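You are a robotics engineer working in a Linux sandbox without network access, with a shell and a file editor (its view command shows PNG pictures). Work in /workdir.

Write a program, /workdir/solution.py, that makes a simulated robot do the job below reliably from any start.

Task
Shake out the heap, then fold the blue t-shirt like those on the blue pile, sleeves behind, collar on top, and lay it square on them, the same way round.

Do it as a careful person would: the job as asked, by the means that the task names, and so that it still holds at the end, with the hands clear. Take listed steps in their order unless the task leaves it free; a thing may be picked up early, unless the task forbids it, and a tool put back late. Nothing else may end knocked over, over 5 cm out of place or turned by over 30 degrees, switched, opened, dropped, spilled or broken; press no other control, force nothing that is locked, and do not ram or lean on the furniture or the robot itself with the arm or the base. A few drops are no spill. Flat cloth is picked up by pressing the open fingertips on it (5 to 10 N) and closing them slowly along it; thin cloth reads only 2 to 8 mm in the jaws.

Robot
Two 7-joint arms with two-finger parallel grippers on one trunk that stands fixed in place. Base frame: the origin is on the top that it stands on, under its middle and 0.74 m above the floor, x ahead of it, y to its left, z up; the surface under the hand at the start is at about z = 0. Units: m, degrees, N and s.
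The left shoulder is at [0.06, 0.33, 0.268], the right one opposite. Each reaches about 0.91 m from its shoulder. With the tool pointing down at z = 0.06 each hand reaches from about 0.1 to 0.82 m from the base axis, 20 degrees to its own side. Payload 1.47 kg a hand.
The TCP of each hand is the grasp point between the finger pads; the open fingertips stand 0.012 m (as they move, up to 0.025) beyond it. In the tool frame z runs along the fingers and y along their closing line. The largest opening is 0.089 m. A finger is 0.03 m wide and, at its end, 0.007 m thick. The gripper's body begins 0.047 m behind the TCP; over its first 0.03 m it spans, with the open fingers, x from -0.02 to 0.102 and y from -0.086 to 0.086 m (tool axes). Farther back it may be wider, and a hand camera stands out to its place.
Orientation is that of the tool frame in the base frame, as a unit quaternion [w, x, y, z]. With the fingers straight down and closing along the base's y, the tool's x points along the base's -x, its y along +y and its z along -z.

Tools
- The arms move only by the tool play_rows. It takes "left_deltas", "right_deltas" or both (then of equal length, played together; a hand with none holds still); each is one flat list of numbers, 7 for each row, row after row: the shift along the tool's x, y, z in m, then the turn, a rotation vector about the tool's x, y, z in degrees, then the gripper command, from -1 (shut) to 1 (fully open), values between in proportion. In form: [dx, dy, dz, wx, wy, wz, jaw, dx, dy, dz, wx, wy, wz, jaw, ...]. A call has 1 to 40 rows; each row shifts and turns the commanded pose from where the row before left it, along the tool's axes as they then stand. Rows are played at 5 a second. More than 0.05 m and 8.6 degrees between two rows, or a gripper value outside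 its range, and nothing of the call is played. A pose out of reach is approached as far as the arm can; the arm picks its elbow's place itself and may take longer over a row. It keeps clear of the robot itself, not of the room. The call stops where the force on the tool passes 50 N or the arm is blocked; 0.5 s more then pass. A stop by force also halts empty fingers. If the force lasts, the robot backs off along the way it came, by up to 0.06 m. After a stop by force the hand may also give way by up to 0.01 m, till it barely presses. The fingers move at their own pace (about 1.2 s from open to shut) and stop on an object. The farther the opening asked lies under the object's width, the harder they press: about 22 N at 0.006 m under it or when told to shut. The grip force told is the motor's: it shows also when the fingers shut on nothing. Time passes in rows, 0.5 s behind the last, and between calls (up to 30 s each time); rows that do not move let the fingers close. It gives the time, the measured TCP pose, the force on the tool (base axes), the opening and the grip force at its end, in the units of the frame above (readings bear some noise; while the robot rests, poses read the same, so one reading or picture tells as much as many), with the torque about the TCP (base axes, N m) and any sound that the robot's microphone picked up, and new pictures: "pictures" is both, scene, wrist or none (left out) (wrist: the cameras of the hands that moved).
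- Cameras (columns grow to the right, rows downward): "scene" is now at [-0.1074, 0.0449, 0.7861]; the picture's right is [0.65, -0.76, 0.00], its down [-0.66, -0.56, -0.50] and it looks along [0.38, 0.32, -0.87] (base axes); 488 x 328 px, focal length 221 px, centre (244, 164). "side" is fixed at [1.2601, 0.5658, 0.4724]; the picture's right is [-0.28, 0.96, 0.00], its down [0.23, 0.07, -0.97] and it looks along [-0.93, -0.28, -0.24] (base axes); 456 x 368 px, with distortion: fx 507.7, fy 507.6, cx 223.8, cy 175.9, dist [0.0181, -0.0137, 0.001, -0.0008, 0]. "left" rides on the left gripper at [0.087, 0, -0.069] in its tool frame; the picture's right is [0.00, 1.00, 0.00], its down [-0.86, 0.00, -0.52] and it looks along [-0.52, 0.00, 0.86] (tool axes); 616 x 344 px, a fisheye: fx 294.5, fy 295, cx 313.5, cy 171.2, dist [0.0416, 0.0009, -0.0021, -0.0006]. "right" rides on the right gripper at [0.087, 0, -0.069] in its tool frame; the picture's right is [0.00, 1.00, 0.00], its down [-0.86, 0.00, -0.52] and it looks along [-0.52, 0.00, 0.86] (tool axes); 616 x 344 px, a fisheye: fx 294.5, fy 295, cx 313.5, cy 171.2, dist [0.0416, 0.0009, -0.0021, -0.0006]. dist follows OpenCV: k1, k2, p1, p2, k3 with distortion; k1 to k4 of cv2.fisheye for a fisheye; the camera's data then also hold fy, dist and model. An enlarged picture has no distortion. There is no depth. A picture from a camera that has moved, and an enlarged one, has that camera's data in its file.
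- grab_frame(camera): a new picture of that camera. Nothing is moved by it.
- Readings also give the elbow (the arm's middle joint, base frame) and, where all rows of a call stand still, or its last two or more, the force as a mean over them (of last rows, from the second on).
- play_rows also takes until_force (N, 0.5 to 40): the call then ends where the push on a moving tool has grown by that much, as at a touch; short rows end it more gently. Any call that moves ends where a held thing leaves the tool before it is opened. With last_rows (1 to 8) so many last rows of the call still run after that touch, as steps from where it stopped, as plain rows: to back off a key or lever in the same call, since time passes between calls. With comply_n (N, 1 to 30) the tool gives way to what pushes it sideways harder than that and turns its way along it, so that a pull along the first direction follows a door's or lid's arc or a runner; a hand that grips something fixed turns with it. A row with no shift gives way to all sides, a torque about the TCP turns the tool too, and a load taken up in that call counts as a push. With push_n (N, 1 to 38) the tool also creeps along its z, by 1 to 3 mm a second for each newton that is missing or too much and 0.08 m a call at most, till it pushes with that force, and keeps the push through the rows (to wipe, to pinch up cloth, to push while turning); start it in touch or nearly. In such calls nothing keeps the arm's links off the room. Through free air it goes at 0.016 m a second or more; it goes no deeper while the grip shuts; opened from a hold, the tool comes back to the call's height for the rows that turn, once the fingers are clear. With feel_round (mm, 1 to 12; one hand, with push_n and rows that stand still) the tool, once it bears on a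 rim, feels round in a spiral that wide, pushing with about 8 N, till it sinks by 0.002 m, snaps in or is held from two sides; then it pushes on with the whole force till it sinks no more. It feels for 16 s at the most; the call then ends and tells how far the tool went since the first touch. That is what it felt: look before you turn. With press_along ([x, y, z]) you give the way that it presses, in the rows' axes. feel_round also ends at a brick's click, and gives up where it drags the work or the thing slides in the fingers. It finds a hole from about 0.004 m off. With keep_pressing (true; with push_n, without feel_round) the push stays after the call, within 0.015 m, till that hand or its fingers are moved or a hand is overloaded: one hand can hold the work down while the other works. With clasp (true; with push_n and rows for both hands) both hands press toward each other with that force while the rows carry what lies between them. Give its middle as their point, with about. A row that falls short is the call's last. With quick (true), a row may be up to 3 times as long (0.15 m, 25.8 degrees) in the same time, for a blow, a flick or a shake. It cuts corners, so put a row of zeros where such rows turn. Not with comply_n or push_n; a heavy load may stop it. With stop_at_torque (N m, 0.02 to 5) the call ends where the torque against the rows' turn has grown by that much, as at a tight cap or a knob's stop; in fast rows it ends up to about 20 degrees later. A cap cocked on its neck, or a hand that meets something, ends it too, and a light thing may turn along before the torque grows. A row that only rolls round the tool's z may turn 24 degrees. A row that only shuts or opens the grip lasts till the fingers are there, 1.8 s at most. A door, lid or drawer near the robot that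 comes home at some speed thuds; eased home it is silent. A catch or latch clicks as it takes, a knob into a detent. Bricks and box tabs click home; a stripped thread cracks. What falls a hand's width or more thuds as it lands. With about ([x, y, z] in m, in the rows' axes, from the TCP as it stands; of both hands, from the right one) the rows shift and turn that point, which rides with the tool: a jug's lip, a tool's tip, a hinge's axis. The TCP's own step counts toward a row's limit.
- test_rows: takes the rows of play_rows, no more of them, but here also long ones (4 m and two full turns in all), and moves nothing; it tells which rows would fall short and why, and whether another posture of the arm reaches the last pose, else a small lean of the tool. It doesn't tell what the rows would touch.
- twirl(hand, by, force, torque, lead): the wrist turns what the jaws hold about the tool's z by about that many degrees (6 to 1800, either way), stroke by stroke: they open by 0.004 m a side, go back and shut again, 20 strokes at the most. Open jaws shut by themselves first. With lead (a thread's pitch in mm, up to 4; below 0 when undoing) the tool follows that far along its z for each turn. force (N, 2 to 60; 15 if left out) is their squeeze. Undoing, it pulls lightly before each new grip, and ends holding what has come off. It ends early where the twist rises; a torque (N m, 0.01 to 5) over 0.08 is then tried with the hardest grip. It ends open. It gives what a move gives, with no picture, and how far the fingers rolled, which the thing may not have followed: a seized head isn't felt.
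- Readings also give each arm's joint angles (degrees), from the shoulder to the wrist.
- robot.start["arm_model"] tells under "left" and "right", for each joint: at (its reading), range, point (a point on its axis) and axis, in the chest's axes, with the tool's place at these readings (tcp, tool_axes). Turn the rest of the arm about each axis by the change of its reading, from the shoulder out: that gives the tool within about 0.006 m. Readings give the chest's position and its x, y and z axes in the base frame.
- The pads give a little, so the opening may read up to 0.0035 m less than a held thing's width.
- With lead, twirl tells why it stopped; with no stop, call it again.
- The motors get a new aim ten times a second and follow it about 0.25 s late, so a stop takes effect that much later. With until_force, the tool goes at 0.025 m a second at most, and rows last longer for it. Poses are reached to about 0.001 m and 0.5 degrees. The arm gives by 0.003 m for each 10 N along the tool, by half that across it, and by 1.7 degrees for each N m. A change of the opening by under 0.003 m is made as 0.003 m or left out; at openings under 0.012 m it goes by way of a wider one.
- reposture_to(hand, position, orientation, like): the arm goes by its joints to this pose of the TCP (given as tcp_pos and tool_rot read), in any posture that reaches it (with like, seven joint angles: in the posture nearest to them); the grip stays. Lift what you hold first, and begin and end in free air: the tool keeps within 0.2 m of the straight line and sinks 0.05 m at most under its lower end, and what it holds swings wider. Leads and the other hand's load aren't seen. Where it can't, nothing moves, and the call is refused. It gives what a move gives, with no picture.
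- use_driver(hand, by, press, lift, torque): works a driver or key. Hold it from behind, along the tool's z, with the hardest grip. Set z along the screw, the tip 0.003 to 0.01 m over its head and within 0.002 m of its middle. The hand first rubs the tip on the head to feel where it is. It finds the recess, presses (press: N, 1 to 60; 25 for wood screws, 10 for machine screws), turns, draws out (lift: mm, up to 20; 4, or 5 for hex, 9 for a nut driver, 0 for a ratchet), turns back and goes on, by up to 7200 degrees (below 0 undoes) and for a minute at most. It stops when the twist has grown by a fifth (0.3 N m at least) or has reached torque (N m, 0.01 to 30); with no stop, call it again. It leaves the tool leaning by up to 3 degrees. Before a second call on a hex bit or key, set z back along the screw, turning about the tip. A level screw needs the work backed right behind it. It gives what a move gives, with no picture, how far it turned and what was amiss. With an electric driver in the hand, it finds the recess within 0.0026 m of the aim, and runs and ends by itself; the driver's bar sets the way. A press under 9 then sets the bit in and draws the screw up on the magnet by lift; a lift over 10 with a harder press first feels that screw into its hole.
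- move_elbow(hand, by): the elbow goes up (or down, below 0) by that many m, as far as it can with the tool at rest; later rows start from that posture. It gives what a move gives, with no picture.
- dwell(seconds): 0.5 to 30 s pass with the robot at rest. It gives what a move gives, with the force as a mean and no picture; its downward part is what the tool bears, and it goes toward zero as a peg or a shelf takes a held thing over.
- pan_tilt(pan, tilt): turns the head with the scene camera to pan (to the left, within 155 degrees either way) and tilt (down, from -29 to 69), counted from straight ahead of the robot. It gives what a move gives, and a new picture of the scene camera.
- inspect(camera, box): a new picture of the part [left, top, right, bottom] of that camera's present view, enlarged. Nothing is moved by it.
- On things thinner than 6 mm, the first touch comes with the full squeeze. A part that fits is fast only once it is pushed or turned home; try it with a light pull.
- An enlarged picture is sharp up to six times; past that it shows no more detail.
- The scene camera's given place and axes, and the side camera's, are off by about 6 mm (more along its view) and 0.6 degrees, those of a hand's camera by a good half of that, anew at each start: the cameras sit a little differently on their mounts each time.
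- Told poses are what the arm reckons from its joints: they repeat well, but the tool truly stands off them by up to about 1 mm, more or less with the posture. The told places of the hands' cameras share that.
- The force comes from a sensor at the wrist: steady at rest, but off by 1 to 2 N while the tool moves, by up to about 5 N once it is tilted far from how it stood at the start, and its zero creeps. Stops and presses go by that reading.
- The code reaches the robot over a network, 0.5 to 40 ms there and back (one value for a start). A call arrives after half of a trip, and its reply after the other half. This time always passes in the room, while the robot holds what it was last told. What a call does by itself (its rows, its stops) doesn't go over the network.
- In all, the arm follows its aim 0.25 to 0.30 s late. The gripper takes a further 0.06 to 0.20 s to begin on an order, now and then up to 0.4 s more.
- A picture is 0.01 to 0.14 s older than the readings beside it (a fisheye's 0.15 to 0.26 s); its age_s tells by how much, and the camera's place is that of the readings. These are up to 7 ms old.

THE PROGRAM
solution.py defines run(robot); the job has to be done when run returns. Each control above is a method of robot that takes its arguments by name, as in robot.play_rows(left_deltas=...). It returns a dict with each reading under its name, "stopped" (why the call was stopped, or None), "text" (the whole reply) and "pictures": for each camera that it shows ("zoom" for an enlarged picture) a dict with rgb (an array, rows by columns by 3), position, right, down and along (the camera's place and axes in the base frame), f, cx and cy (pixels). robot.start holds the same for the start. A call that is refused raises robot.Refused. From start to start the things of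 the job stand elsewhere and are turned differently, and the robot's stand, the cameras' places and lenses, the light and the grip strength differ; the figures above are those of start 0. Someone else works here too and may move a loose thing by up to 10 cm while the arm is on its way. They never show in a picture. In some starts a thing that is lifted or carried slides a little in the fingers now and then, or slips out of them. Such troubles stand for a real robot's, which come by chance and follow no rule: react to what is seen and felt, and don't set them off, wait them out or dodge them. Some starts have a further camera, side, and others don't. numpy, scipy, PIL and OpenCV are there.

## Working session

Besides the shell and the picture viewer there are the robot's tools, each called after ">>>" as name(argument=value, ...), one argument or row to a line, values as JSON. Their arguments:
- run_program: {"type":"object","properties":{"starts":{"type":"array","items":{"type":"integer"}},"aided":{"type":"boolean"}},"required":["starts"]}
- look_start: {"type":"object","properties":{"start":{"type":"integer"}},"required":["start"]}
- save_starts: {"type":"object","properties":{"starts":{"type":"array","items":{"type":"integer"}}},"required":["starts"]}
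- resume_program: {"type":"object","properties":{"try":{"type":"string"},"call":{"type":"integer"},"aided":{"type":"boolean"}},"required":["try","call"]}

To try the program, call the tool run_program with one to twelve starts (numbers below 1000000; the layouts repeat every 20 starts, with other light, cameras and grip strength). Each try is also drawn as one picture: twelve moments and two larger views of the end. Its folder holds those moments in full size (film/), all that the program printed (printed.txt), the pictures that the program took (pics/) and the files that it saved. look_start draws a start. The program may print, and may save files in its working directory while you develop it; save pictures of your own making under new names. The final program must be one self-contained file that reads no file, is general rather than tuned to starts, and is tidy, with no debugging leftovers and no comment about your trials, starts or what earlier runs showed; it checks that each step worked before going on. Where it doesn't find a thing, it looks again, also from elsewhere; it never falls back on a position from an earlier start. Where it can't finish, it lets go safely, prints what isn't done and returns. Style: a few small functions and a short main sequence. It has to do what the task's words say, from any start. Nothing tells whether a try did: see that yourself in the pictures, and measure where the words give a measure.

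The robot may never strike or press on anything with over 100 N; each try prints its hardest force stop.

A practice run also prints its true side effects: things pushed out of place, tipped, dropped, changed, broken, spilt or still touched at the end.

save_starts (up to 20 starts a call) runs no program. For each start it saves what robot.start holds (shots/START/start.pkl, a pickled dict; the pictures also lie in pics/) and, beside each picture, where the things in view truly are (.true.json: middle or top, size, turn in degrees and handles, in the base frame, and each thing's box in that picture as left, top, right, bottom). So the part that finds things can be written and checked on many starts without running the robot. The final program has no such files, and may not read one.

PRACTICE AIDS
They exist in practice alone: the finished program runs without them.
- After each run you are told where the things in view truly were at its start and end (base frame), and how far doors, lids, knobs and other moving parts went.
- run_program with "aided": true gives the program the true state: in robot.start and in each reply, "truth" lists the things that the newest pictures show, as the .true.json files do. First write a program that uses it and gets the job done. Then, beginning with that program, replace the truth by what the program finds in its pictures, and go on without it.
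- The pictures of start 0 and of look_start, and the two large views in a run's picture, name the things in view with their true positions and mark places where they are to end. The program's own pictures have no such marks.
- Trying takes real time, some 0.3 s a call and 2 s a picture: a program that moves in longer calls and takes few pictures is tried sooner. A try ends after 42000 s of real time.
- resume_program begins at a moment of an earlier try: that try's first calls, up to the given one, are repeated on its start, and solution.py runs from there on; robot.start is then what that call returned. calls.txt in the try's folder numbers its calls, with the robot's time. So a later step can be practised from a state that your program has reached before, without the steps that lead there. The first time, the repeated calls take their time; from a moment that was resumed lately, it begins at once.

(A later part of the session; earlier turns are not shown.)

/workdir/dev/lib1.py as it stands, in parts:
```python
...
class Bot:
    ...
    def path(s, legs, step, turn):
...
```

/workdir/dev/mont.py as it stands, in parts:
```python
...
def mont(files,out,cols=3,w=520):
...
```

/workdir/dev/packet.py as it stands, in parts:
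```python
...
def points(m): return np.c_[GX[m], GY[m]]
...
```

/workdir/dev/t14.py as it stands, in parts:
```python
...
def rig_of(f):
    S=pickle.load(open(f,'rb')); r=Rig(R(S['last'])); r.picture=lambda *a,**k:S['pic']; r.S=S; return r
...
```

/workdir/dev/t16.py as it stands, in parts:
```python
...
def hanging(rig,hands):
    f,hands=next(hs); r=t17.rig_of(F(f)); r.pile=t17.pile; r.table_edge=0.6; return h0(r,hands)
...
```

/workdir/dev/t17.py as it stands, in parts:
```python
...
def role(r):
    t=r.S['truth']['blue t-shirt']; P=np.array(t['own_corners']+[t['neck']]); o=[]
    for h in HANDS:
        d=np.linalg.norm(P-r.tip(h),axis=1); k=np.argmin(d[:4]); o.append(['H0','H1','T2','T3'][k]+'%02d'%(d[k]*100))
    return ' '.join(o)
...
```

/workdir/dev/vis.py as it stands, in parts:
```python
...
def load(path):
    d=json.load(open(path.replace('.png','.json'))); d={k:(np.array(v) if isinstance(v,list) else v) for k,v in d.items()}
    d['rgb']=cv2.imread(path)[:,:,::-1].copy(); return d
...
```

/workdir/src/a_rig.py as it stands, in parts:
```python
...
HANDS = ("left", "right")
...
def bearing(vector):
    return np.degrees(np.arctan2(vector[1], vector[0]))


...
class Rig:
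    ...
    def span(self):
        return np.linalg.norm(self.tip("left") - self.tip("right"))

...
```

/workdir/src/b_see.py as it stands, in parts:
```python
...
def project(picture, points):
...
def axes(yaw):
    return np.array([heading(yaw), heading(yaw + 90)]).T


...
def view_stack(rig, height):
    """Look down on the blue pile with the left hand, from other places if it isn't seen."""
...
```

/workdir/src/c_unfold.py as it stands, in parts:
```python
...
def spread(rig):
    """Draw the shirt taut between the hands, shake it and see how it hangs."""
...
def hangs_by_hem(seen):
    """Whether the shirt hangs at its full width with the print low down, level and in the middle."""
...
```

```bash
cd /workdir; ls runs | tail -14; ls runs/022_start82; python dev/story.py runs/022_* 2>&1 | cut -c1-420; cat dev/walls.py; cat dev/orth.py; cat dev/sheet.py
```

```text
020_start79
021_start0
022_start80
022_start81
022_start82
022_start83
022_start84
022_start86
022_start87
022_start88
022_start91
022_start94
022_start95
022_start97
calls.txt
film
film.png
log.txt
pics
printed.txt
s001_calibrate.pkl
s002_get_ready.pkl
s003_view_stack.pkl
s004_search.pkl
s005_dangle.pkl
s006_find.pkl
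s007_dangle.pkl
s008_find.pkl
s009_dangle.pkl
s010_find.pkl
s011_spread.pkl
s012_find.pkl
s013_spread.pkl
s014_trail.pkl
s015_trail.pkl
s016_trail.pkl
s017_trail.pkl
s018_find.pkl
s019_spread.pkl
solution.py
80 V0 DR.81 <7:H003 T202 .67> lowR <9:H002 T300 .45> STOP(pinch an arm) X55/4 lowL DR.83 <13:H101 T300 .52> lowR <15:H101 T227 .35> lowL <17:T301 T224 .35> ABORT _ 169 wall 5695.5
81 V1 DR.77 <7:H002 T202 .66> lowR <9:H002 T300 .44> lowL <11:T329 T300 .30> STOP(carry stopped in) lowR DR.76 <14:H101 T300 .72> lowL <16:T201 T301 .66> [d.52 n0] corners <19:H101 H002 .41> [d.66 n0] HALVE@212 more0.064 yaw-2.2 flipped(carry left [-34,) flipped(let_go left [-34,) FOLD_S@241 TAKE_P@257 LIES_W@284[0.015,0.009] CHECK True ABORT _ 284 wall 6990.7
82 V0 short(pinch right 0.016) short(carry right 0.027) DR.51 DL.51 DR.67 <11:H102 T303 .63> lowL <13:T201 T303 .56> [d.44 n3] corners <19:H101 H002 .41> ABORT _ 151 wall 4943.1
83 V0 short(pinch right 0.013) short(carry right 0.019) DR.40 DL.65 <9:T300 H102 .67> lowL <11:T201 H101 .38> lowR <13:T201 T301 .64> [d.51 n0] corners <16:H102 H002 .43> [d.65 n0] HALVE@167 more0.059 yaw-4.5 flipped(carry right [-41,) flipped(let_go right [-40,) FOLD_S@197 TAKE_P@217 LIES_W@251[0.022,0.018] CHECK True ABORT _ 251 wall 6398.7
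84 V1 short(carry right 0.021) DR.30 DL.64 <9:H101 T322 .64> lowR <11:H101 H002 .41> [d.60 n4] HALVE@126 more-0.001 yaw4.57 flipped(carry right [-43,) flipped(let_go right [-43,) flipped(let_go right [-38,) flipped(park left [-116,) flipped(park right [-92,) FOLD_S@161 TAKE_P@182 LIES_W@211[0.007,0.015] CHECK True ABORT _ 211 wall 5810.7
86 V1 short(carry right 0.027) DR.29 DL.62 <9:H000 T326 .63> lowR <11:H000 T200 .48> lowR <13:H000 T300 .50> lowL <15:T228 T300 .39> ABORT _ 152 wall 5121.3
87 V1 DR.45 DL.66 <9:H011 T214 .57> lowL <11:T300 T214 .44> [d.51 n4] corners <18:H001 H100 .40> short(carry left 0.015) short(carry right 0.016) lowL <20:T227 H101 .66> ABORT _ 172 wall 5454.8
88 V1 short(carry right 0.023) DR.44 DL.74 <9:H101 T303 .65> lowR <11:H101 H002 .41> lowR <13:H101 T218 .52> lowL <15:T300 T218 .39> ABORT _ 149 wall 4685.3
91 V1 short(carry right 0.013) DR.45 MISS(take:would come too near@36.) DR.43 DL.57 DR.50 <13:T303 H116 .51> lowR <15:T302 H002 .47> lowR <17:T303 T201 .52> ABORT _ 158 wall 5448.3
94 V1 short(carry right 0.018) DR.31 DL.70 <9:T200 H002 .72> lowR <11:T200 T300 .66> [d.47 n3] corners <17:H100 H002 .41> [d.65 n0] HALVE@152 more0.076 yaw-3.0 X3/1 X3/0 X4/0 FOLD_S@206 ABORT _ 212 wall 6100.7
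95 V0 short(carry right 0.019) DR.32 DL.68 <9:H103 T310 .66> MISS(take:would come too near@78.) lowR DL.70 <13:H103 T313 .67> lowR <15:H103 T201 .49> lowR <17:H103 H002 .36> ABORT _ 163 wall 5382.1
97 V1 short(carry right 0.021) DR.30 DL.82 <9:H101 T316 .65> lowR <11:H101 H002 .37> STOP(carry stopped in) lowR DR.83 <14:T204 H002 .69> lowL <16:T300 H002 .49> ABORT _ 157 wall 5286.5
import sys,pickle,cv2,re,os,numpy as np
sys.path.insert(0,'/workdir/dev'); from mont import mont; from vis import project
def wall(f,res=0.002):
    d=pickle.load(open(f,'rb')); pic=d['pic']; L=d['last']; P={h:np.array(L[h+'_tcp_pos']) for h in('left','right')}
    hi=max(P.values(),key=lambda p:p[2]); x=hi[0]+0.02
    Z,Y=np.meshgrid(np.arange(0.85,0.0,-res),np.arange(0.45,-0.45,-res),indexing='ij')
    uv=project(pic,np.stack([np.full_like(Y,x),Y,Z],-1)).astype(np.float32)-0.5
    im=cv2.remap(np.ascontiguousarray(pic['rgb'][:,:,::-1]),uv[...,0],uv[...,1],cv2.INTER_LINEAR)
    px=lambda y,z:(int((0.45-y)/res),int((0.85-z)/res))
    t=d['truth'].get('blue t-shirt')
    if t:
        for Q,c in zip(t['own_corners']+[t['neck']],[(0,0,255),(0,128,255),(0,255,0),(255,255,0),(255,0,255)]): cv2.circle(im,px(Q[1],Q[2]),6,c,2)
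    cv2.putText(im,re.search(r'(\d+_start\d+)',f).group(1).replace('start','')+' '+os.path.basename(f)[2:-4]+' %.2f'%(P['left']-P['right'])[1],(3,420),0,0.8,(0,255,255),2)
    return im
if __name__=='__main__':
    cols,w=int(sys.argv[1]),int(sys.argv[2]); mont([wall(f) for f in sys.argv[3:]],'/workdir/v/m.png',cols,w)
import sys,pickle,cv2,re,os,numpy as np
sys.path.insert(0,'/workdir/dev'); from mont import mont; from vis import project
def orth(f,z=0.003,res=0.001,x=(0.0,0.7),y=(-0.45,0.72),marks=True):
    d=pickle.load(open(f,'rb')); pic=d['pic']
    GX,GY=np.meshgrid(np.arange(x[1],x[0],-res),np.arange(y[1],y[0],-res),indexing='ij')
    uv=project(pic,np.stack([GX,GY,np.full_like(GX,z)],-1)).astype(np.float32)-0.5
    im=cv2.remap(np.ascontiguousarray(pic['rgb'][:,:,::-1]),uv[...,0],uv[...,1],cv2.INTER_CUBIC)
    px=lambda X,Y:(int((y[1]-Y)/res),int((x[1]-X)/res))
    for X in np.arange(0,0.71,0.1):
        for Y in np.arange(-0.7,0.71,0.1):
            cv2.drawMarker(im,px(X,Y),(0,0,0) if abs(Y)>1e-6 else (0,0,255),cv2.MARKER_CROSS,7,1)
    t=d['truth'].get('blue t-shirt')
    if t and marks:
        for P,c in zip(t['own_corners']+[t['neck']],[(0,0,255),(0,128,255),(0,255,0),(255,255,0),(255,0,255)]): cv2.circle(im,px(*P[:2]),5,c,1)
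    cv2.putText(im,re.search(r'(\d+_start\d+)',f).group(1)+' '+os.path.basename(f)[1:-4],(3,20),0,0.7,(0,255,255),2)
    return im
if __name__=='__main__':
    cols,w=int(sys.argv[1]),int(sys.argv[2]); mont([orth(f) for f in sys.argv[3:]],'/workdir/v/m.png',cols,w)
import sys,glob,pickle,cv2,os,re,numpy as np
sys.path.insert(0,'/workdir/dev'); from mont import mont; from vis import project
def draw(f,marks=True):
    d=pickle.load(open(f,'rb')); pic=d['pic']; im=pic['rgb'][:,:,::-1].copy()
    t=d['truth'].get('blue t-shirt')
    if t and marks:
        for P,c in zip(t['own_corners']+[t['neck']],[(0,0,255),(0,128,255),(0,255,0),(255,255,0),(255,0,255)]):
            u=project(pic,np.array(P)); 
            if np.all(np.abs(u)<5000): cv2.circle(im,(int(u[0]),int(u[1])),4,c,1)
    cv2.putText(im,re.search(r'start(\d+)',f).group(1)+' '+os.path.basename(f)[1:-4],(3,16),0,0.6,(0,255,255),2)
    return im
if __name__=='__main__':
    cols,w=int(sys.argv[1]),int(sys.argv[2]); mont([draw(f) for f in sys.argv[3:]],'/workdir/v/m.png',cols,w)
```

```bash
cd /workdir; R=runs/022_start; python dev/walls.py 6 300 ${R}82/s019* ${R}88/s011* ${R}97/s011* ${R}95/s017* ${R}87/s018* ${R}84/s011* ${R}81/s019* ${R}83/s016* ${R}94/s017* ${R}80/s015* ${R}80/s017* ${R}86/s015* ${R}88/s013* ${R}88/s015* ${R}81/s011* ${R}87/s020* ${R}86/s011* ${R}86/s013*; cat dev/t19.py; cat dev/t17.py
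```

```text
import sys; sys.path.insert(0,'/workdir/dev'); from t17 import *
for f in sorted(glob.glob('/workdir/runs/007_*/*spread.pkl')+glob.glob('/workdir/runs/019_*/*spread.pkl')+glob.glob('/workdir/runs/020_*/*spread.pkl')):
    r=rig_of(f); r.pile=pile; r.table_edge=0.6
    try: s=hanging(r,HANDS)
    except Miss: continue
    ro=role(r); low=farthest(s.points,[0,-1]); P=s.points
    row=lambda z,h=0.04:P[abs(P[:,1]-z)<h,0].mean()
    k='HEM' if hangs_by_hem(s) else 'TOP' if hangs_by_top(s) else '   '
    lg=np.median(s.logo,axis=0) if len(s.logo)>90 else [np.nan]*2
    want='L' if ro[0]=='T' and ro[5]=='H' else 'R' if ro[0]=='H' and ro[5]=='T' else '-'
    sg=1 if want=='L' else -1
    print(f[14:-11].replace('_start','_').replace('/s','/').ljust(10),ro,k,want,'sp%.2f d%.2f n%3d lg%5.2f,%5.2f ly%5.2f row%6.3f rel%6.3f all%6.3f'%(r.span(),-low[1],len(s.logo),sg*lg[0],lg[1],-sg*low[0],sg*row(-0.2),sg*(row(low[1]+0.18)-low[0]),sg*P[:,0].mean()))
import sys,glob,re
sys.path.insert(0,'/workdir/dev'); from t14 import *
pile=stack_in(rig_of('/workdir/runs/018_start0/s003_main.pkl').S['pic'],0.035)
def sil(r):
    picture, grip = r.picture(), np.mean([r.tip(h) for h in HANDS], axis=0)
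    wall = np.insert(WALL, 0, grip[0], axis=-1); rays = wall - picture["position"]
    behind = wall - rays * (wall[..., 2:] - 0.03) / np.minimum(rays[..., 2:], -1e-6)
    on_pile = (behind[..., :2] > pile.points.min(0) - 0.03).all(-1) & (behind[..., 0] < 0.6)
    colours = sample(picture, wall); blue=is_blue(colours)
    shirt = cloth(blue & ~on_pile, np.linalg.norm(WALL - grip[1:] + [0, 0.2], axis=-1) < 0.15)
    return colours,blue,shirt,grip
def role(r):
    t=r.S['truth']['blue t-shirt']; P=np.array(t['own_corners']+[t['neck']]); o=[]
    for h in HANDS:
        d=np.linalg.norm(P-r.tip(h),axis=1); k=np.argmin(d[:4]); o.append(['H0','H1','T2','T3'][k]+'%02d'%(d[k]*100))
    return ' '.join(o)
if __name__=='__main__':
  for f in sorted(glob.glob('/workdir/runs/0[01][79]_*/*spread.pkl')+glob.glob('/workdir/runs/01[012]_*/*hemhold.pkl')):
    r=rig_of(f); colours,blue,shirt,grip=sil(r); P=WALL[shirt]-grip[1:]
    low=farthest(P,[0,-1]); c={h:farthest(P,[0.6*SIDE[h],-1]) for h in HANDS}; hem=c['left']-c['right']; w=np.linalg.norm(hem)
    uv=(P-c['right'])@axes(bearing(hem)); band=(uv[:,1]>0)&(uv[:,1]<0.2); ins=band&(uv[:,0]>0)&(uv[:,0]<w)
    fill=ins.sum()*16e-6/(w*0.2+1e-9); out=(band&~ins).sum()*16e-6/(w*0.2+1e-9); below=(uv[:,1]<0).sum()*16e-6/(w+1e-9)
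    row=P[abs(P[:,1]+0.2)<0.04,0]
    inner=ndimage.binary_erosion(shirt,iterations=3); red=colours[...,1].astype(float); base=np.median(red[shirt])
    holes=inner&~blue; lab,n=ndimage.label(holes)
    print(f[14:-4].replace('_start','_').replace('/s','/')[:11].ljust(11),role(r),'sp%.2f d%.2f ly%5.2f|w%.2f t%4.0f f%.2f o%.2f b%.3f|cy%6.3f r%6.3f|h%3d n%d l%3d'%(r.span(),-low[1],low[0],w,bearing(hem),fill,out,below,P[:,0].mean(),row.mean(),holes.sum(),n,(inner&is_lime(colours)).sum()))
```

View /workdir/v/m.png

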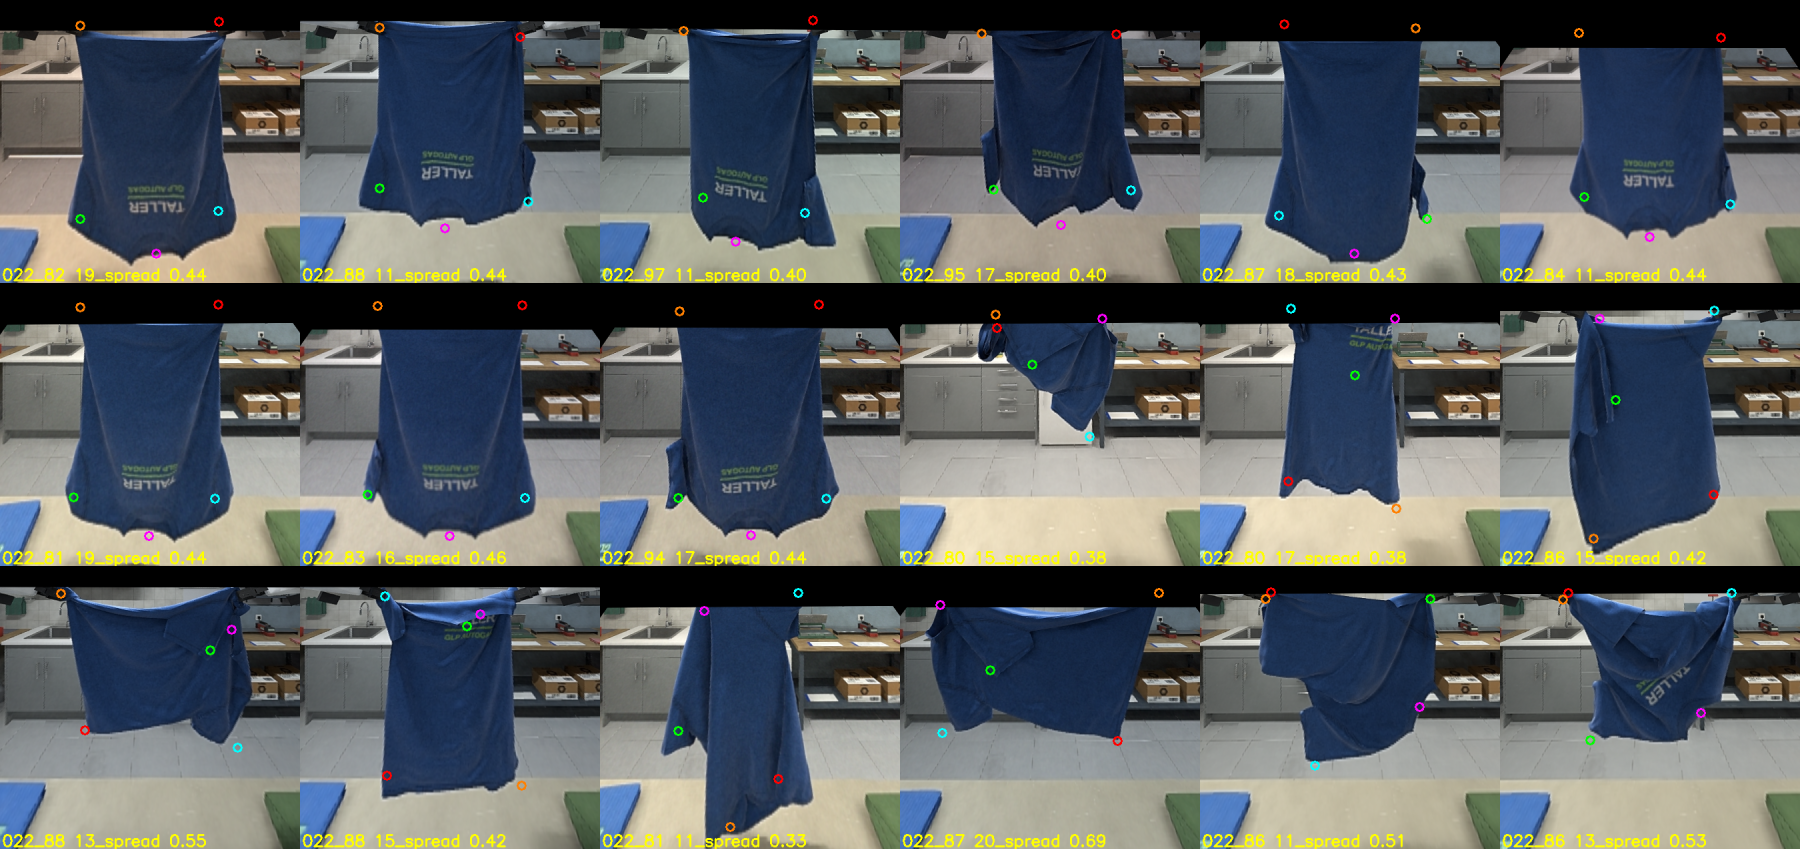

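```bash
cd /workdir; cat dev/t14.py | head -30; cat > dev/t21.py <<'E'
import sys; sys.path.insert(0,'/workdir/dev'); from t17 import *
for f in sorted(sum([glob.glob(f'/workdir/runs/{k}_*/*spread.pkl') for k in sys.argv[1:]],[])):
    r=rig_of(f); r.pile=pile; r.table_edge=0.6
    try: s=hanging(r,HANDS)
    except Miss: continue
    ro=role(r)
    if not (ro[0]=='H' and ro[5]=='H') and not (len(s.logo)>150 and np.median(s.logo[:,1])<-0.3): continue
    if len(s.logo)>2:
        (y, z), spreads = np.median(s.logo, axis=0), np.cov(s.logo.T)
        slant = bearing([spreads[0, 0] - spreads[1, 1], 2 * spreads[0, 1]]) / 2
    else: y=z=slant=np.nan
    w=lambda z: np.ptp(s.points[abs(s.points[:, 1] + z) < 0.01, 0]) if (abs(s.points[:, 1] + z) < 0.01).any() else 0
    print(f[14:-11].replace('_start','_').replace('/s','/').ljust(10),ro,'HEM' if hangs_by_hem(s) else '   ','sp%.2f d%.2f n%3d y%5.2f z%5.2f slant%5.1f w%.2f %.2f %.2f'%(r.span(),-s.points[:,1].min(),len(s.logo),y,z,slant,w(0.15),w(0.25),w(0.35)), np.round(np.ptp(s.logo,axis=0),3) if len(s.logo) else '')
E
python dev/t21.py 007 019 020 022
```

```text
import sys,pickle,glob,numpy as np
sys.path.insert(0,'/workdir/dev')
exec(''.join(open(f'/workdir/src/{n}.py').read() for n in('a_rig','b_see','c_unfold','d_fold')))
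class R:
    def __init__(s,last): s.start=last
def rig_of(f):
    S=pickle.load(open(f,'rb')); r=Rig(R(S['last'])); r.picture=lambda *a,**k:S['pic']; r.S=S; return r
r3=lambda v:np.round(v,3).tolist()
if __name__=='__main__':
  for d in sorted(glob.glob('/workdir/runs/018_*')):
    r=rig_of(d+'/s003_main.pkl'); t=r.S['truth']['folded blue t-shirt']; s=stack_in(r.S['pic'],0.035)
    print(d[-7:],r3(s.centre-t['centre'][:2]),round(s.yaw-t['yaw']+90,1),r3([s.length,s.width]),r3((s.logo-s.centre)@axes(s.yaw)),round((s.way-s.yaw)%360,1),r3(far_edge(rig_of(d+'/s005_main.pkl').S['pic'])))
  for f in sorted(glob.glob('/workdir/runs/007_*/*spread.pkl')):
    r=rig_of(f); r.pile=s; r.table_edge=0.6; z=r.tip('left')[2]
    points,printed=hanging(r,HANDS); lowest=farthest(points,[0,-1]); corners={h:farthest(points,[0.6*SIDE[h],-1]) for h in HANDS}
    blue=is_blue(sample(r.S['pic'],np.insert(WALL,0,r.tip('left')[0],axis=-1))); m=np.zeros(blue.shape,bool); m[tuple(np.round((points-WALL[0,0])/0.004).astype(int).T)]=1
    span=(r.now['left_tcp_pos'][1]-r.now['right_tcp_pos'][1])/0.93
    print(f[18:-11],kind_of_hold(span,z-lowest[1],lowest,corners),r3([span,r.span(),z-lowest[1],lowest[0]]),r3(corners['left']-corners['right']),(m&~blue).sum())
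007_20/007 H002 T304     sp0.41 d0.64 n308 y-0.12 z-0.36 slant 88.3 w0.39 0.40 0.40 [0.068 0.168]
007_7/010  H002 T305     sp0.40 d0.63 n710 y-0.09 z-0.31 slant-61.1 w0.38 0.40 0.44 [0.224 0.184]
019_40/009 H002 T302     sp0.43 d0.64 n746 y-0.09 z-0.32 slant-72.9 w0.40 0.42 0.42 [0.18  0.376]
019_40/019 H003 T303     sp0.38 d0.64 n798 y-0.08 z-0.36 slant-73.4 w0.43 0.46 0.46 [0.22  0.548]
019_41/009 H000 T302     sp0.41 d0.64 n467 y-0.10 z-0.32 slant-77.1 w0.38 0.38 0.39 [0.092 0.172]
019_43/011 H001 T303     sp0.43 d0.63 n472 y-0.12 z-0.31 slant-79.2 w0.41 0.41 0.42 [0.088 0.18 ]
019_44/011 H101 H000 HEM sp0.46 d0.71 n615 y 0.00 z-0.49 slant  0.2 w0.44 0.43 0.42 [0.272 0.104]
019_45/014 H001 H103     sp0.35 d0.62 n105 y-0.12 z-0.35 slant-74.0 w0.26 0.19 0.13 [0.072 0.276]
019_45/016 T202 H103     sp0.53 d0.68 n766 y 0.14 z-0.33 slant 28.9 w0.59 0.61 0.60 [0.384 0.3  ]
019_49/014 H002 T303     sp0.37 d0.61 n519 y-0.10 z-0.31 slant-77.7 w0.33 0.36 0.38 [0.092 0.18 ]
019_50/009 H001 T303     sp0.39 d0.63 n613 y-0.13 z-0.31 slant-76.1 w0.36 0.39 0.31 [0.24 0.18]
019_52/009 H003 T302     sp0.41 d0.63 n647 y-0.11 z-0.32 slant-77.8 w0.38 0.40 0.40 [0.096 0.184]
020_64/012 H103 H002 HEM sp0.39 d0.66 n611 y 0.05 z-0.46 slant  8.0 w0.37 0.38 0.38 [0.216 0.112]
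020_69/012 H001 T300     sp0.50 d0.68 n599 y-0.10 z-0.34 slant-70.8 w0.49 0.49 0.46 [0.148 0.276]
020_69/018 H001 T301     sp0.49 d0.67 n619 y-0.09 z-0.33 slant-78.4 w0.39 0.39 0.33 [0.216 0.336]
020_70/010 H002 H101     sp0.42 d0.67 n 37 y-0.17 z-0.42 slant-77.1 w0.41 0.41 0.41 [0.036 0.148]
020_70/016 H002 T301     sp0.50 d0.72 n724 y-0.15 z-0.35 slant-75.5 w0.55 0.58 0.57 [0.136 0.18 ]
020_72/010 H003 T301     sp0.46 d0.66 n608 y-0.07 z-0.32 slant-69.0 w0.48 0.50 0.48 [0.128 0.176]
020_76/015 H101 H002 HEM sp0.42 d0.66 n446 y 0.01 z-0.48 slant -0.9 w0.41 0.42 0.42 [0.156 0.076]
020_79/013 H101 H002 HEM sp0.42 d0.63 n681 y 0.02 z-0.46 slant  6.6 w0.40 0.40 0.40 [0.152 0.196]
022_80/009 H002 T300     sp0.45 d0.64 n645 y-0.08 z-0.32 slant-69.6 w0.39 0.40 0.40 [0.196 0.216]
022_81/009 H002 T300     sp0.44 d0.63 n622 y-0.07 z-0.32 slant-68.4 w0.38 0.42 0.34 [0.124 0.172]
022_81/019 H101 H002 HEM sp0.41 d0.66 n782 y 0.01 z-0.48 slant  6.8 w0.40 0.41 0.41 [0.332 0.292]
022_82/019 H101 H002     sp0.41 d0.68 n287 y 0.14 z-0.44 slant 75.0 w0.39 0.40 0.40 [0.152 0.384]
022_83/011 T201 H101     sp0.38 d0.61 n604 y 0.04 z-0.30 slant 69.4 w0.33 0.34 0.30 [0.12  0.188]
022_83/016 H102 H002 HEM sp0.43 d0.66 n755 y-0.00 z-0.49 slant -0.5 w0.40 0.42 0.42 [0.172 0.076]
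022_84/011 H101 H002 HEM sp0.41 d0.60 n665 y 0.01 z-0.42 slant  1.2 w0.41 0.42 0.43 [0.148 0.084]
022_87/018 H001 H100     sp0.40 d0.68 n  0 y  nan z  nan slant  nan w0.39 0.40 0.39 
022_88/011 H101 H002     sp0.41 d0.57 n547 y 0.02 z-0.40 slant  1.4 w0.42 0.43 0.47 [0.152 0.084]
022_94/017 H100 H002 HEM sp0.41 d0.65 n764 y 0.01 z-0.49 slant -9.3 w0.40 0.41 0.42 [0.308 0.308]
022_95/017 H103 H002     sp0.36 d0.58 n564 y-0.02 z-0.40 slant  5.0 w0.38 0.39 0.43 [0.248 0.108]
022_97/011 H101 H002     sp0.37 d0.64 n598 y 0.03 z-0.46 slant 14.1 w0.36 0.36 0.37 [0.152 0.104]
```

```bash
cd /workdir; R=runs/022_start; python dev/orth.py 4 450 ${R}80/s008* ${R}80/s010* ${R}80/s014* ${R}80/s016* ${R}81/s008* ${R}81/s010* ${R}86/s008* ${R}86/s010* ${R}86/s012* ${R}86/s014* ${R}88/s012* ${R}88/s014* ${R}91/s006* ${R}95/s010* ${R}95/s014* ${R}95/s016*
```

```text
(no output)
```

View /workdir/v/m.png

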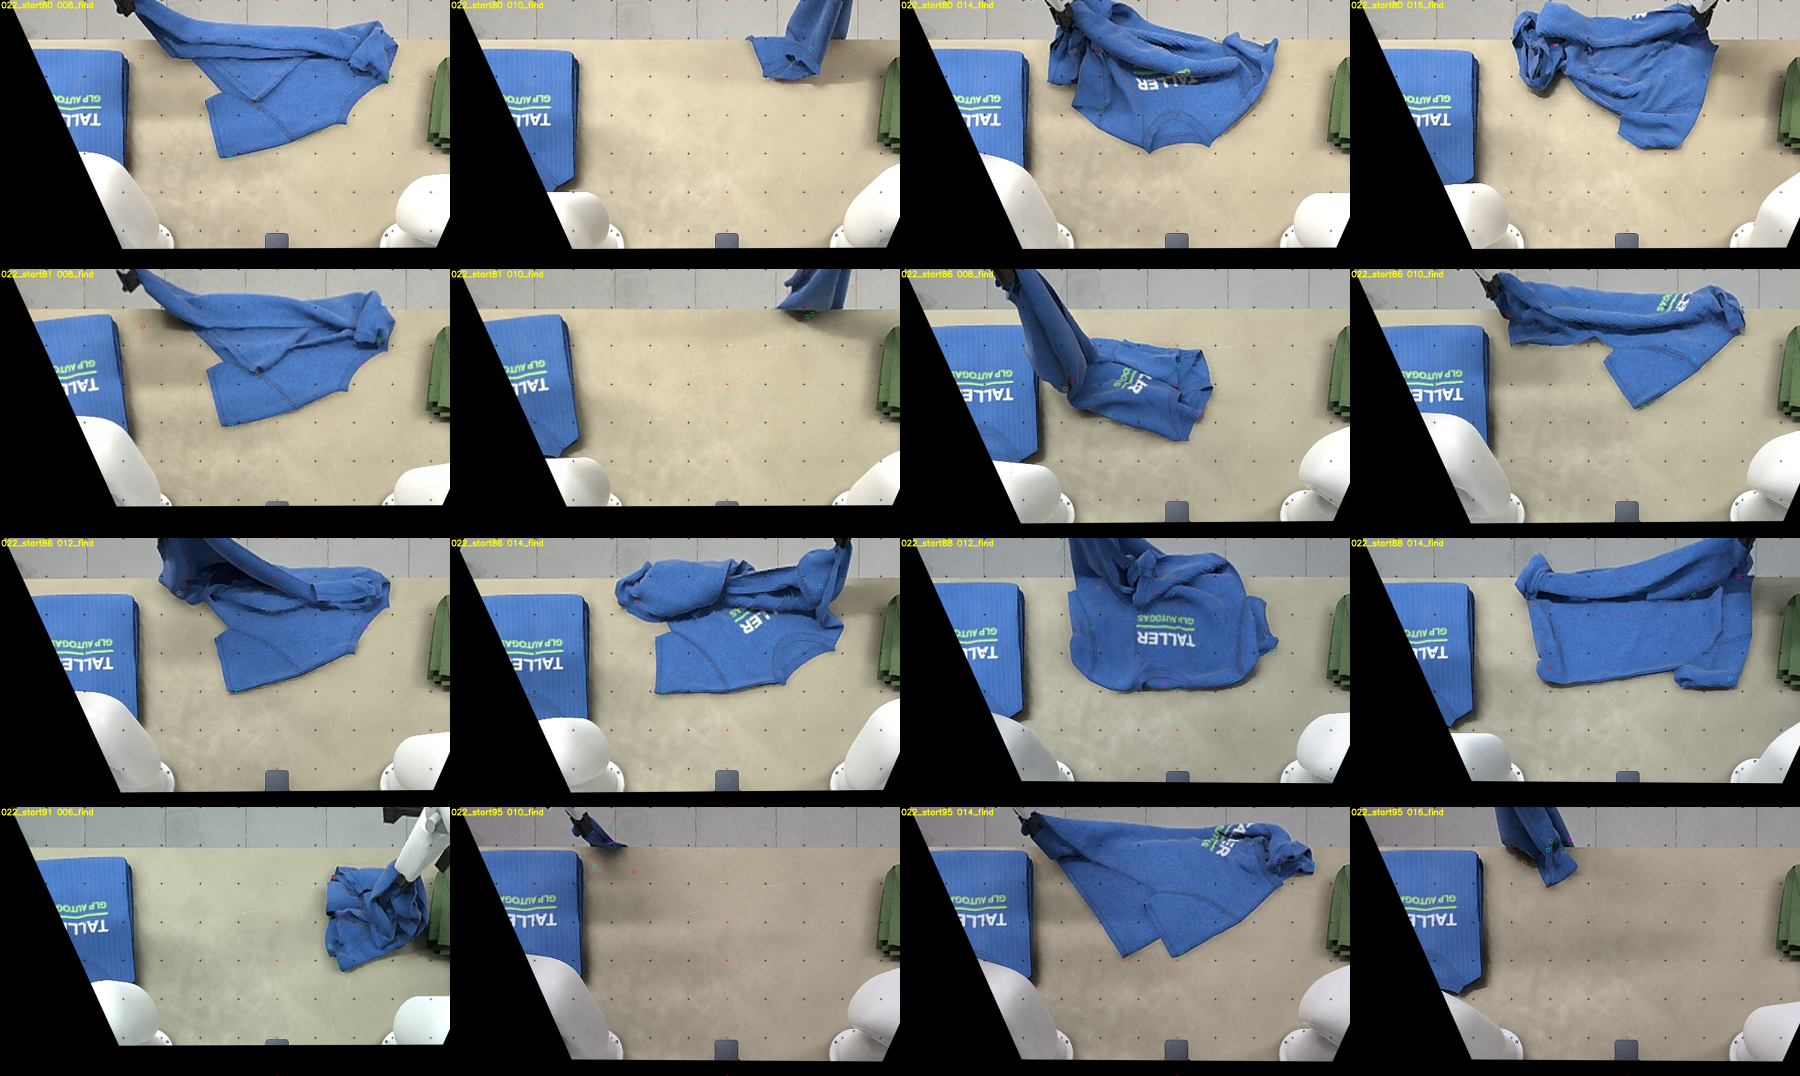

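```bash
cd /workdir; grep -n "def swap_to_lowest" -A16 src_019/c_unfold.py; grep -n "def swap_to_lowest" -A16 src_020/c_unfold.py; python dev/story.py runs/019_* runs/020_* 2>&1 | cut -c1-330; tail -3 runs/022_start83/printed.txt; python - <<'E'
import pickle,glob
for s in (81,83,84):
    f=sorted(glob.glob(f'/workdir/runs/022_start{s}/s*view_stack.pkl'))[-1]
    d=pickle.load(open(f,'rb')); print(d['truth']['blue t-shirt'], d['truth']['folded blue t-shirt'])
E
```

```text
90:def swap_to_lowest(rig, hand, hold):
91-    """Trail the lowest tip on to the table and change this hand's grip to it."""
92-    end = max(0.08, hold.depth - 0.34)
93-    carry(rig, HANDS, abreast(0.31, hold.span, hold.depth + 0.03), abreast(0.43, hold.span, (hold.depth + end) * 0.45),
94-          abreast(0.56, hold.span, end), {hand: aloft(hand, 0.53, 0.26 * SIDE[hand], 0.05)}, step=0.06)
95-    rig.move(jaws([hand], 0.06), step=0.04)
96-    rig.move(shifted(rig, [hand], [0, 0, 0.1]), {hand: parked(hand)})
97-    take_tip(rig, hand, 180 - 15 * np.sign(hold.lowest[0]))
98-
99-
100-def work_to_sleeves(rig, guess):
101-    """Change grips until the shirt hangs by its sleeves with its back to the robot.
102-
103-    Held by a hem corner and a sleeve, it hangs with the other sleeve lowest. If the print shows, the hand at the hem
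104-    takes that sleeve; if not, the hand at the sleeve does, which turns the shirt round.
105-    """
106-    hem_hand, turned = None, False
96:def swap_to_lowest(rig, seen):
97-    """Change one grip to the lowest tip and tell a span that the new grips surely have.
98-
99-    Each such change turns the shirt's other face to the robot. If the print shows, the hand at the hem changes, so
100-    that the shirt hangs by its top with its back to the robot. If not, the hand at the heavier top changes first.
101-    """
102-    span, lowest = rig.span(), farthest(seen.points, [0, -1])
103-    at_top = "left" if seen.points[abs(seen.points[:, 1] + 0.2) < 0.04, 0].sum() > 0 else "right"
104-    hand = OTHER[at_top] if len(seen.logo) > 90 else at_top
105-    trail(rig, span, depth=-lowest[1], slack=0.13, rest=0.05)
106-    let_go(rig, [hand])
107-    park(rig, [hand])
108-    take_tips(rig, **{hand: -15 * SIDE[at_top]})
109-    return max(np.linalg.norm(lowest + [SIDE[hand] * span / 2, 0]) - 0.1, 0.3)
110-
111-
112-def lower_corners(seen):
40 V0 DR.75 <7:H002 T202 .71> <9:H002 T302 .43> <11:T216 T303 .49> X0/3 X0/3 X0/3 DR.83 <17:T201 T303 .69> <19:H003 T303 .38> <21:H003 T209 .49> ABORT _ 211 wall 6381.6
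41 V1 DR.73 <7:H000 T203 .69> <9:H000 T302 .41> <11:T215 T301 .48> <13:H101 T302 .68> DL.72 <17:H102 T300 .68> <19:H101 T204 .38> <21:T309 T205 .50> ABORT _ 225 wall 7200.2
42 V0 DR.30 DL.69 <9:T200 H011 .62> <11:T200 T301 .63> X0/3 X0/3 X0/4 HALVE@146 more? yaw? short(pinch left 0.092) X0/61 short(let_go left 0.109) DL.78 <21:T300 H101 .68> <23:T300 T229 .37> STOP(carry stopped in) ABORT _ 222 wall 6791.6
43 V0 DR.36 DL.83 <9:H001 T201 .72> <11:H001 T303 .43> <13:T214 T302 .48> <15:H105 T302 .63> DR.83 <19:H100 T302 .68> ABORT _ 181 wall 5988.2
44 V1 DR.33 DL.76 <9:H101 T319 .65> <11:H101 H000 .46> short(carry left 0.014) short(carry right 0.014) <13:T313 H000 .50> <15:T200 H000 .69> DR.81 <19:T201 H000 .75> <21:T303 H000 .44> <23:T303 T211 .49> ABORT _ 224 wall 6952.2
45 V1 DR.36 DL.79 <9:H001 T202 .70> DR.74 <12:H001 T202 .69> <14:H001 H103 .35> <16:T202 H103 .53> DL.82 <19:T202 H003 .74> <21:T202 T302 .59> X0/0 X0/0 X0/0 HALVE@242 more? yaw? short(pinch left 0.090) X0/60 ABORT _ 264 wall 7468.6
46 V0 DR.31 DL.77 <9:T201 H002 .74> <11:T201 T302 .59> X3/0 X0/0 X0/0 HALVE@155 more? yaw? short(pinch left 0.091) X0/60 short(let_go left 0.112) ABORT _ 174 wall 5345.2
47 V1 DR.48 DL.63 <9:H005 T214 .60> DR.74 <12:H001 T214 .69> DL.76 <15:H001 T210 .69> DR.61 DL.67 <20:H003 T207 .62> ABORT _ 173 wall 5779.8
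48 V0 DR.30 DL.73 <9:H102 T315 .68> DR.64 <12:H102 T315 .61> DL.68 X7/0 X7/0 X7/0 DL.65 <19:H102 T315 .60> DR.60 ABORT _ 183 wall 5845.9
49 V1 DR.36 DL.70 <9:H001 T202 .66> DR.72 <12:H002 T202 .64> <14:H002 T303 .37> <16:T215 T303 .48> <18:H103 T302 .69> ABORT _ 181 wall 6839.4
50 V1 DR.75 <7:H001 T202 .71> <9:H001 T303 .39> <11:T213 T303 .48> <13:H107 T303 .63> DL.83 <16:H107 T309 .75> X2/0 X2/0 X2/1 ABORT _ 205 wall 6342.7
52 V0 DR.73 <7:H003 T202 .70> <9:H003 T302 .41> <11:T214 T302 .48> <13:H110 T301 .64> DL.77 <17:H110 T308 .70> X2/0 X2/0 X2/0 ABORT _ 214 wall 6525.4
62 V0 DR.29 DL.71 <9:T201 H002 .71> [d.40 n0] lowL <12:T300 H002 .47> short(carry left 0.585) short(carry right 0.592) [d.69 n1] STOP(pinch stopped in) X55/4 lowL DR.81 <18:T208 H002 .70> [d.35 n0] lowL <21:T300 H002 .50> ABORT _ 176 wall 5714.8
63 V0 X60/32 DR.42 DL.61 DR.65 <12:H102 T304 .67> [d.41 n0] lowR <15:H102 T200 .50> [d.67 n0] lowR <18:H102 T300 .71> flipped(carry left [124,) [d.46 n0] flipped(let_go left [124,) flipped(let_go left [127,) flipped(park left [93,) STOP(pinch stopped in) X55/4 lowL ABORT _ 178 wall 5624.9
64 V0 DR.31 DL.64 <9:H103 T322 .64> [d.35 n0] lowR <12:H103 H002 .39> [d.65 n0] lowR <15:H103 T328 .64> [d.40 n0] short(pinch right 0.155) X4/0 short(let_go right 0.072) short(park right 0.013) short(pinch right 0.157) X4/0 short(let_go right 0.076) STOP(pinch stopped in) X4/55 lowR ABORT _ 166 wall 5502.0
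65 V1 DR.44 DL.53 DR.61 <11:T302 H102 .59> [d.42 n0] lowL <14:T200 H104 .52> [d.61 n0] lowL <17:T301 H106 .61> [d.48 n0] short(pinch left 0.024) X0/5 STOP(let_go stopped in) lowL ABORT _ 178 wall 5881.4
67 V0 DR.45 DL.63 <9:H008 T218 .57> [d.33 n0] lowR <12:H010 T300 .55> [d.58 n0] lowL <15:T200 T300 .65> flipped(carry left [134,) [d.55 n0] corners <18:T201 H001 .51> MISS(shake_out:does not hang open@149) ABORT _ 149 wall 5197.1
68 V1 DR.31 DL.61 DR.64 <11:H100 T327 .66> [d.40 n0] short(pinch right 0.112) X4/0 short(let_go right 0.048) flipped(park right [110,) short(pinch right 0.112) X4/0 short(let_go right 0.109) flipped(park right [112,) short(pinch right 0.111) X4/0 short(let_go right 0.110) flipped(park right [113,) lowR ABORT _ 146 wall 4595.4
69 V1 DR.36 DL.66 <9:H002 T211 .62> [d.25 n0] lowR <12:H001 T300 .50> [d.67 n0] lowR <15:H001 T200 .70> flipped(carry right [111,) [d.44 n0] lowR short(carry right 0.015) <18:H001 T301 .49> flipped(carry right [147,) [d.66 n0] lowL <21:T200 T301 .64> [d.57 n0] corners <24:T201 H001 .67> MISS(shake_out:does not hang open@211) ABO
70 V1 DR.79 short(carry left 0.015) <7:T301 T203 .63> [d.43 n0] corners <10:H002 H101 .42> MISS(shake_out:does not hang open@79.) DL.83 <13:H002 T201 .72> flipped(carry left [125,) [d.42 n0] lowR flipped(carry left [130,) flipped(carry left [122,) flipped(carry left [122,) flipped(carry left [123,) <16:H002 T301 .50> short(carry
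72 V1 DR.83 <7:H003 T202 .70> [d.39 n0] lowR <10:H003 T301 .46> [d.66 n0] lowR <13:H003 T201 .68> [d.41 n0] short(pinch right 0.108) X5/0 short(let_go right 0.084) short(pinch right 0.108) X5/0 short(let_go right 0.095) short(pinch right 0.104) X5/0 short(let_go right 0.089) lowR ABORT _ 149 wall 5041.0
73 V0 DR.36 DL.61 DR.73 <11:T300 H103 .64> [d.41 n0] short(pinch left 0.104) X0/5 short(let_go left 0.109) short(pinch left 0.106) X0/5 short(let_go left 0.110) short(pinch left 0.105) X0/5 short(let_go left 0.110) lowL ABORT _ 130 wall 4675.5
76 V0 DR.30 DL.70 <9:T200 H002 .71> [d.38 n0] lowR <12:T200 T300 .63> [d.51 n0] corners <15:H101 H002 .42> flipped(carry left [139,) flipped(carry right [138,) [d.65 n4] HALVE@146 more? yaw? ABORT _ 146 wall 4831.7
79 V1 X60/33 short(pinch right 0.013) DR.43 DL.82 <10:H101 T315 .70> [d.36 n0] lowR <13:H101 H002 .42> [d.63 n4] HALVE@127 more? yaw? DL.78 <21:H101 T301 .75> flipped(carry right [123,) [d.44 n0] flipped(let_go right [123,) flipped(let_go right [124,) flipped(park right [90,) lowR flipped(carry right [142,) flipped(carry right [
{'name': 'blue t-shirt', 'centre': [0.406, 0.537, 0.054], 'corners': [[0.233, 0.649, 0.05], [0.274, 0.379, 0.045], [0.552, 0.415, 0.065], [0.545, 0.679, 0.045]], 'top_z': 0.088, 'own_corners': [[0.28, 0.497, 0.041], [0.296, 0.554, 0.041], [0.384, 0.656, 0.04], [0.346, 0.496, 0.05]], 'lies_open': 0.28, 'neck': [0.231, 0.512, 0.041]} {'name': 'folded blue t-shirt', 'centre': [0.371, 0.526, 0.029], 'size': [0.286, 0.372, 0.02], 'yaw': 97.0, 'tilt': 0, 'foot_top_z': [0.02, 0.039]}
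{'name': 'blue t-shirt', 'centre': [0.394, 0.545, 0.054], 'corners': [[0.227, 0.671, 0.049], [0.197, 0.435, 0.046], [0.558, 0.424, 0.048], [0.535, 0.685, 0.066]], 'top_z': 0.09, 'own_corners': [[0.259, 0.433, 0.054], [0.267, 0.625, 0.049], [0.345, 0.66, 0.04], [0.382, 0.477, 0.04]], 'lies_open': 0.29, 'neck': [0.202, 0.514, 0.041]} {'name': 'folded blue t-shirt', 'centre': [0.351, 0.543, 0.029], 'size': [0.286, 0.372, 0.02], 'yaw': 92.0, 'tilt': 0, 'foot_top_z': [0.02, 0.039]}
{'name': 'blue t-shirt', 'centre': [0.384, 0.516, 0.055], 'corners': [[0.223, 0.64, 0.048], [0.225, 0.378, 0.046], [0.544, 0.378, 0.058], [0.523, 0.657, 0.076]], 'top_z': 0.093, 'own_corners': [[0.261, 0.453, 0.042], [0.262, 0.556, 0.045], [0.387, 0.534, 0.045], [0.372, 0.413, 0.04]], 'lies_open': 0.28, 'neck': [0.199, 0.507, 0.041]} {'name': 'folded blue t-shirt', 'centre': [0.36, 0.517, 0.029], 'size': [0.286, 0.372, 0.02], 'yaw': 92.0, 'tilt': 0, 'foot_top_z': [0.02, 0.039]}
```

```bash
cd /workdir; cat > dev/t22.py <<'E'
import sys,glob,pickle,cv2,numpy as np
sys.path.insert(0,'/workdir/dev'); from mont import mont; from t14 import project, axes
def view(f,z):
    d=pickle.load(open(f,'rb')); pic=d['pic']; t=d['truth']['folded blue t-shirt']; c=np.array(t['centre'][:2]); A=axes(t['yaw']-90); res=0.001
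    U,V=np.meshgrid(np.arange(0.25,-0.25,-res),np.arange(0.21,-0.21,-res),indexing='ij')
    P=c+np.stack([U,V],-1)@A.T
    uv=project(pic,np.insert(P,2,z,axis=-1)).astype(np.float32)-0.5
    im=cv2.remap(np.ascontiguousarray(pic['rgb'][:,:,::-1]),uv[...,0],uv[...,1],cv2.INTER_CUBIC)
    im=np.clip(im.astype(float)*1.3,0,255).astype(np.uint8)
    px=lambda u,v:(int((0.21-v)/res),int((0.25-u)/res))
    cv2.rectangle(im,px(0.186,0.143),px(-0.186,-0.143),(0,255,255),1)
    s=d['truth'].get('blue t-shirt')
    if s and s['centre'][1]>0.4:
        for Q in s['corners']: cv2.circle(im,px(*((np.array(Q[:2])-c)@A)),4,(0,0,255),1)
        for Q in s['own_corners']: cv2.circle(im,px(*((np.array(Q[:2])-c)@A)),3,(0,255,0),1)
        cv2.circle(im,px(*((np.array(s['neck'][:2])-c)@A)),4,(255,0,255),1)
    cv2.putText(im,f.split('start')[1][:8],(3,16),0,0.6,(0,255,255),2)
    return im
if __name__=='__main__':
    ims=[]
    for r in sys.argv[2:]:
        fs=sorted(glob.glob(r+'/s*view_stack.pkl'))
        if sys.argv[1]=='both': ims.append(view(fs[0],0.039))
        ims.append(view(fs[-1],0.055))
    mont(ims,'/workdir/v/m.png',min(len(ims),4 if sys.argv[1]!='both' else 6),420 if sys.argv[1]!='both' else 320)
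E
python dev/t22.py both runs/022_start81 runs/022_start83 runs/022_start84
```

```text
(no output)
```

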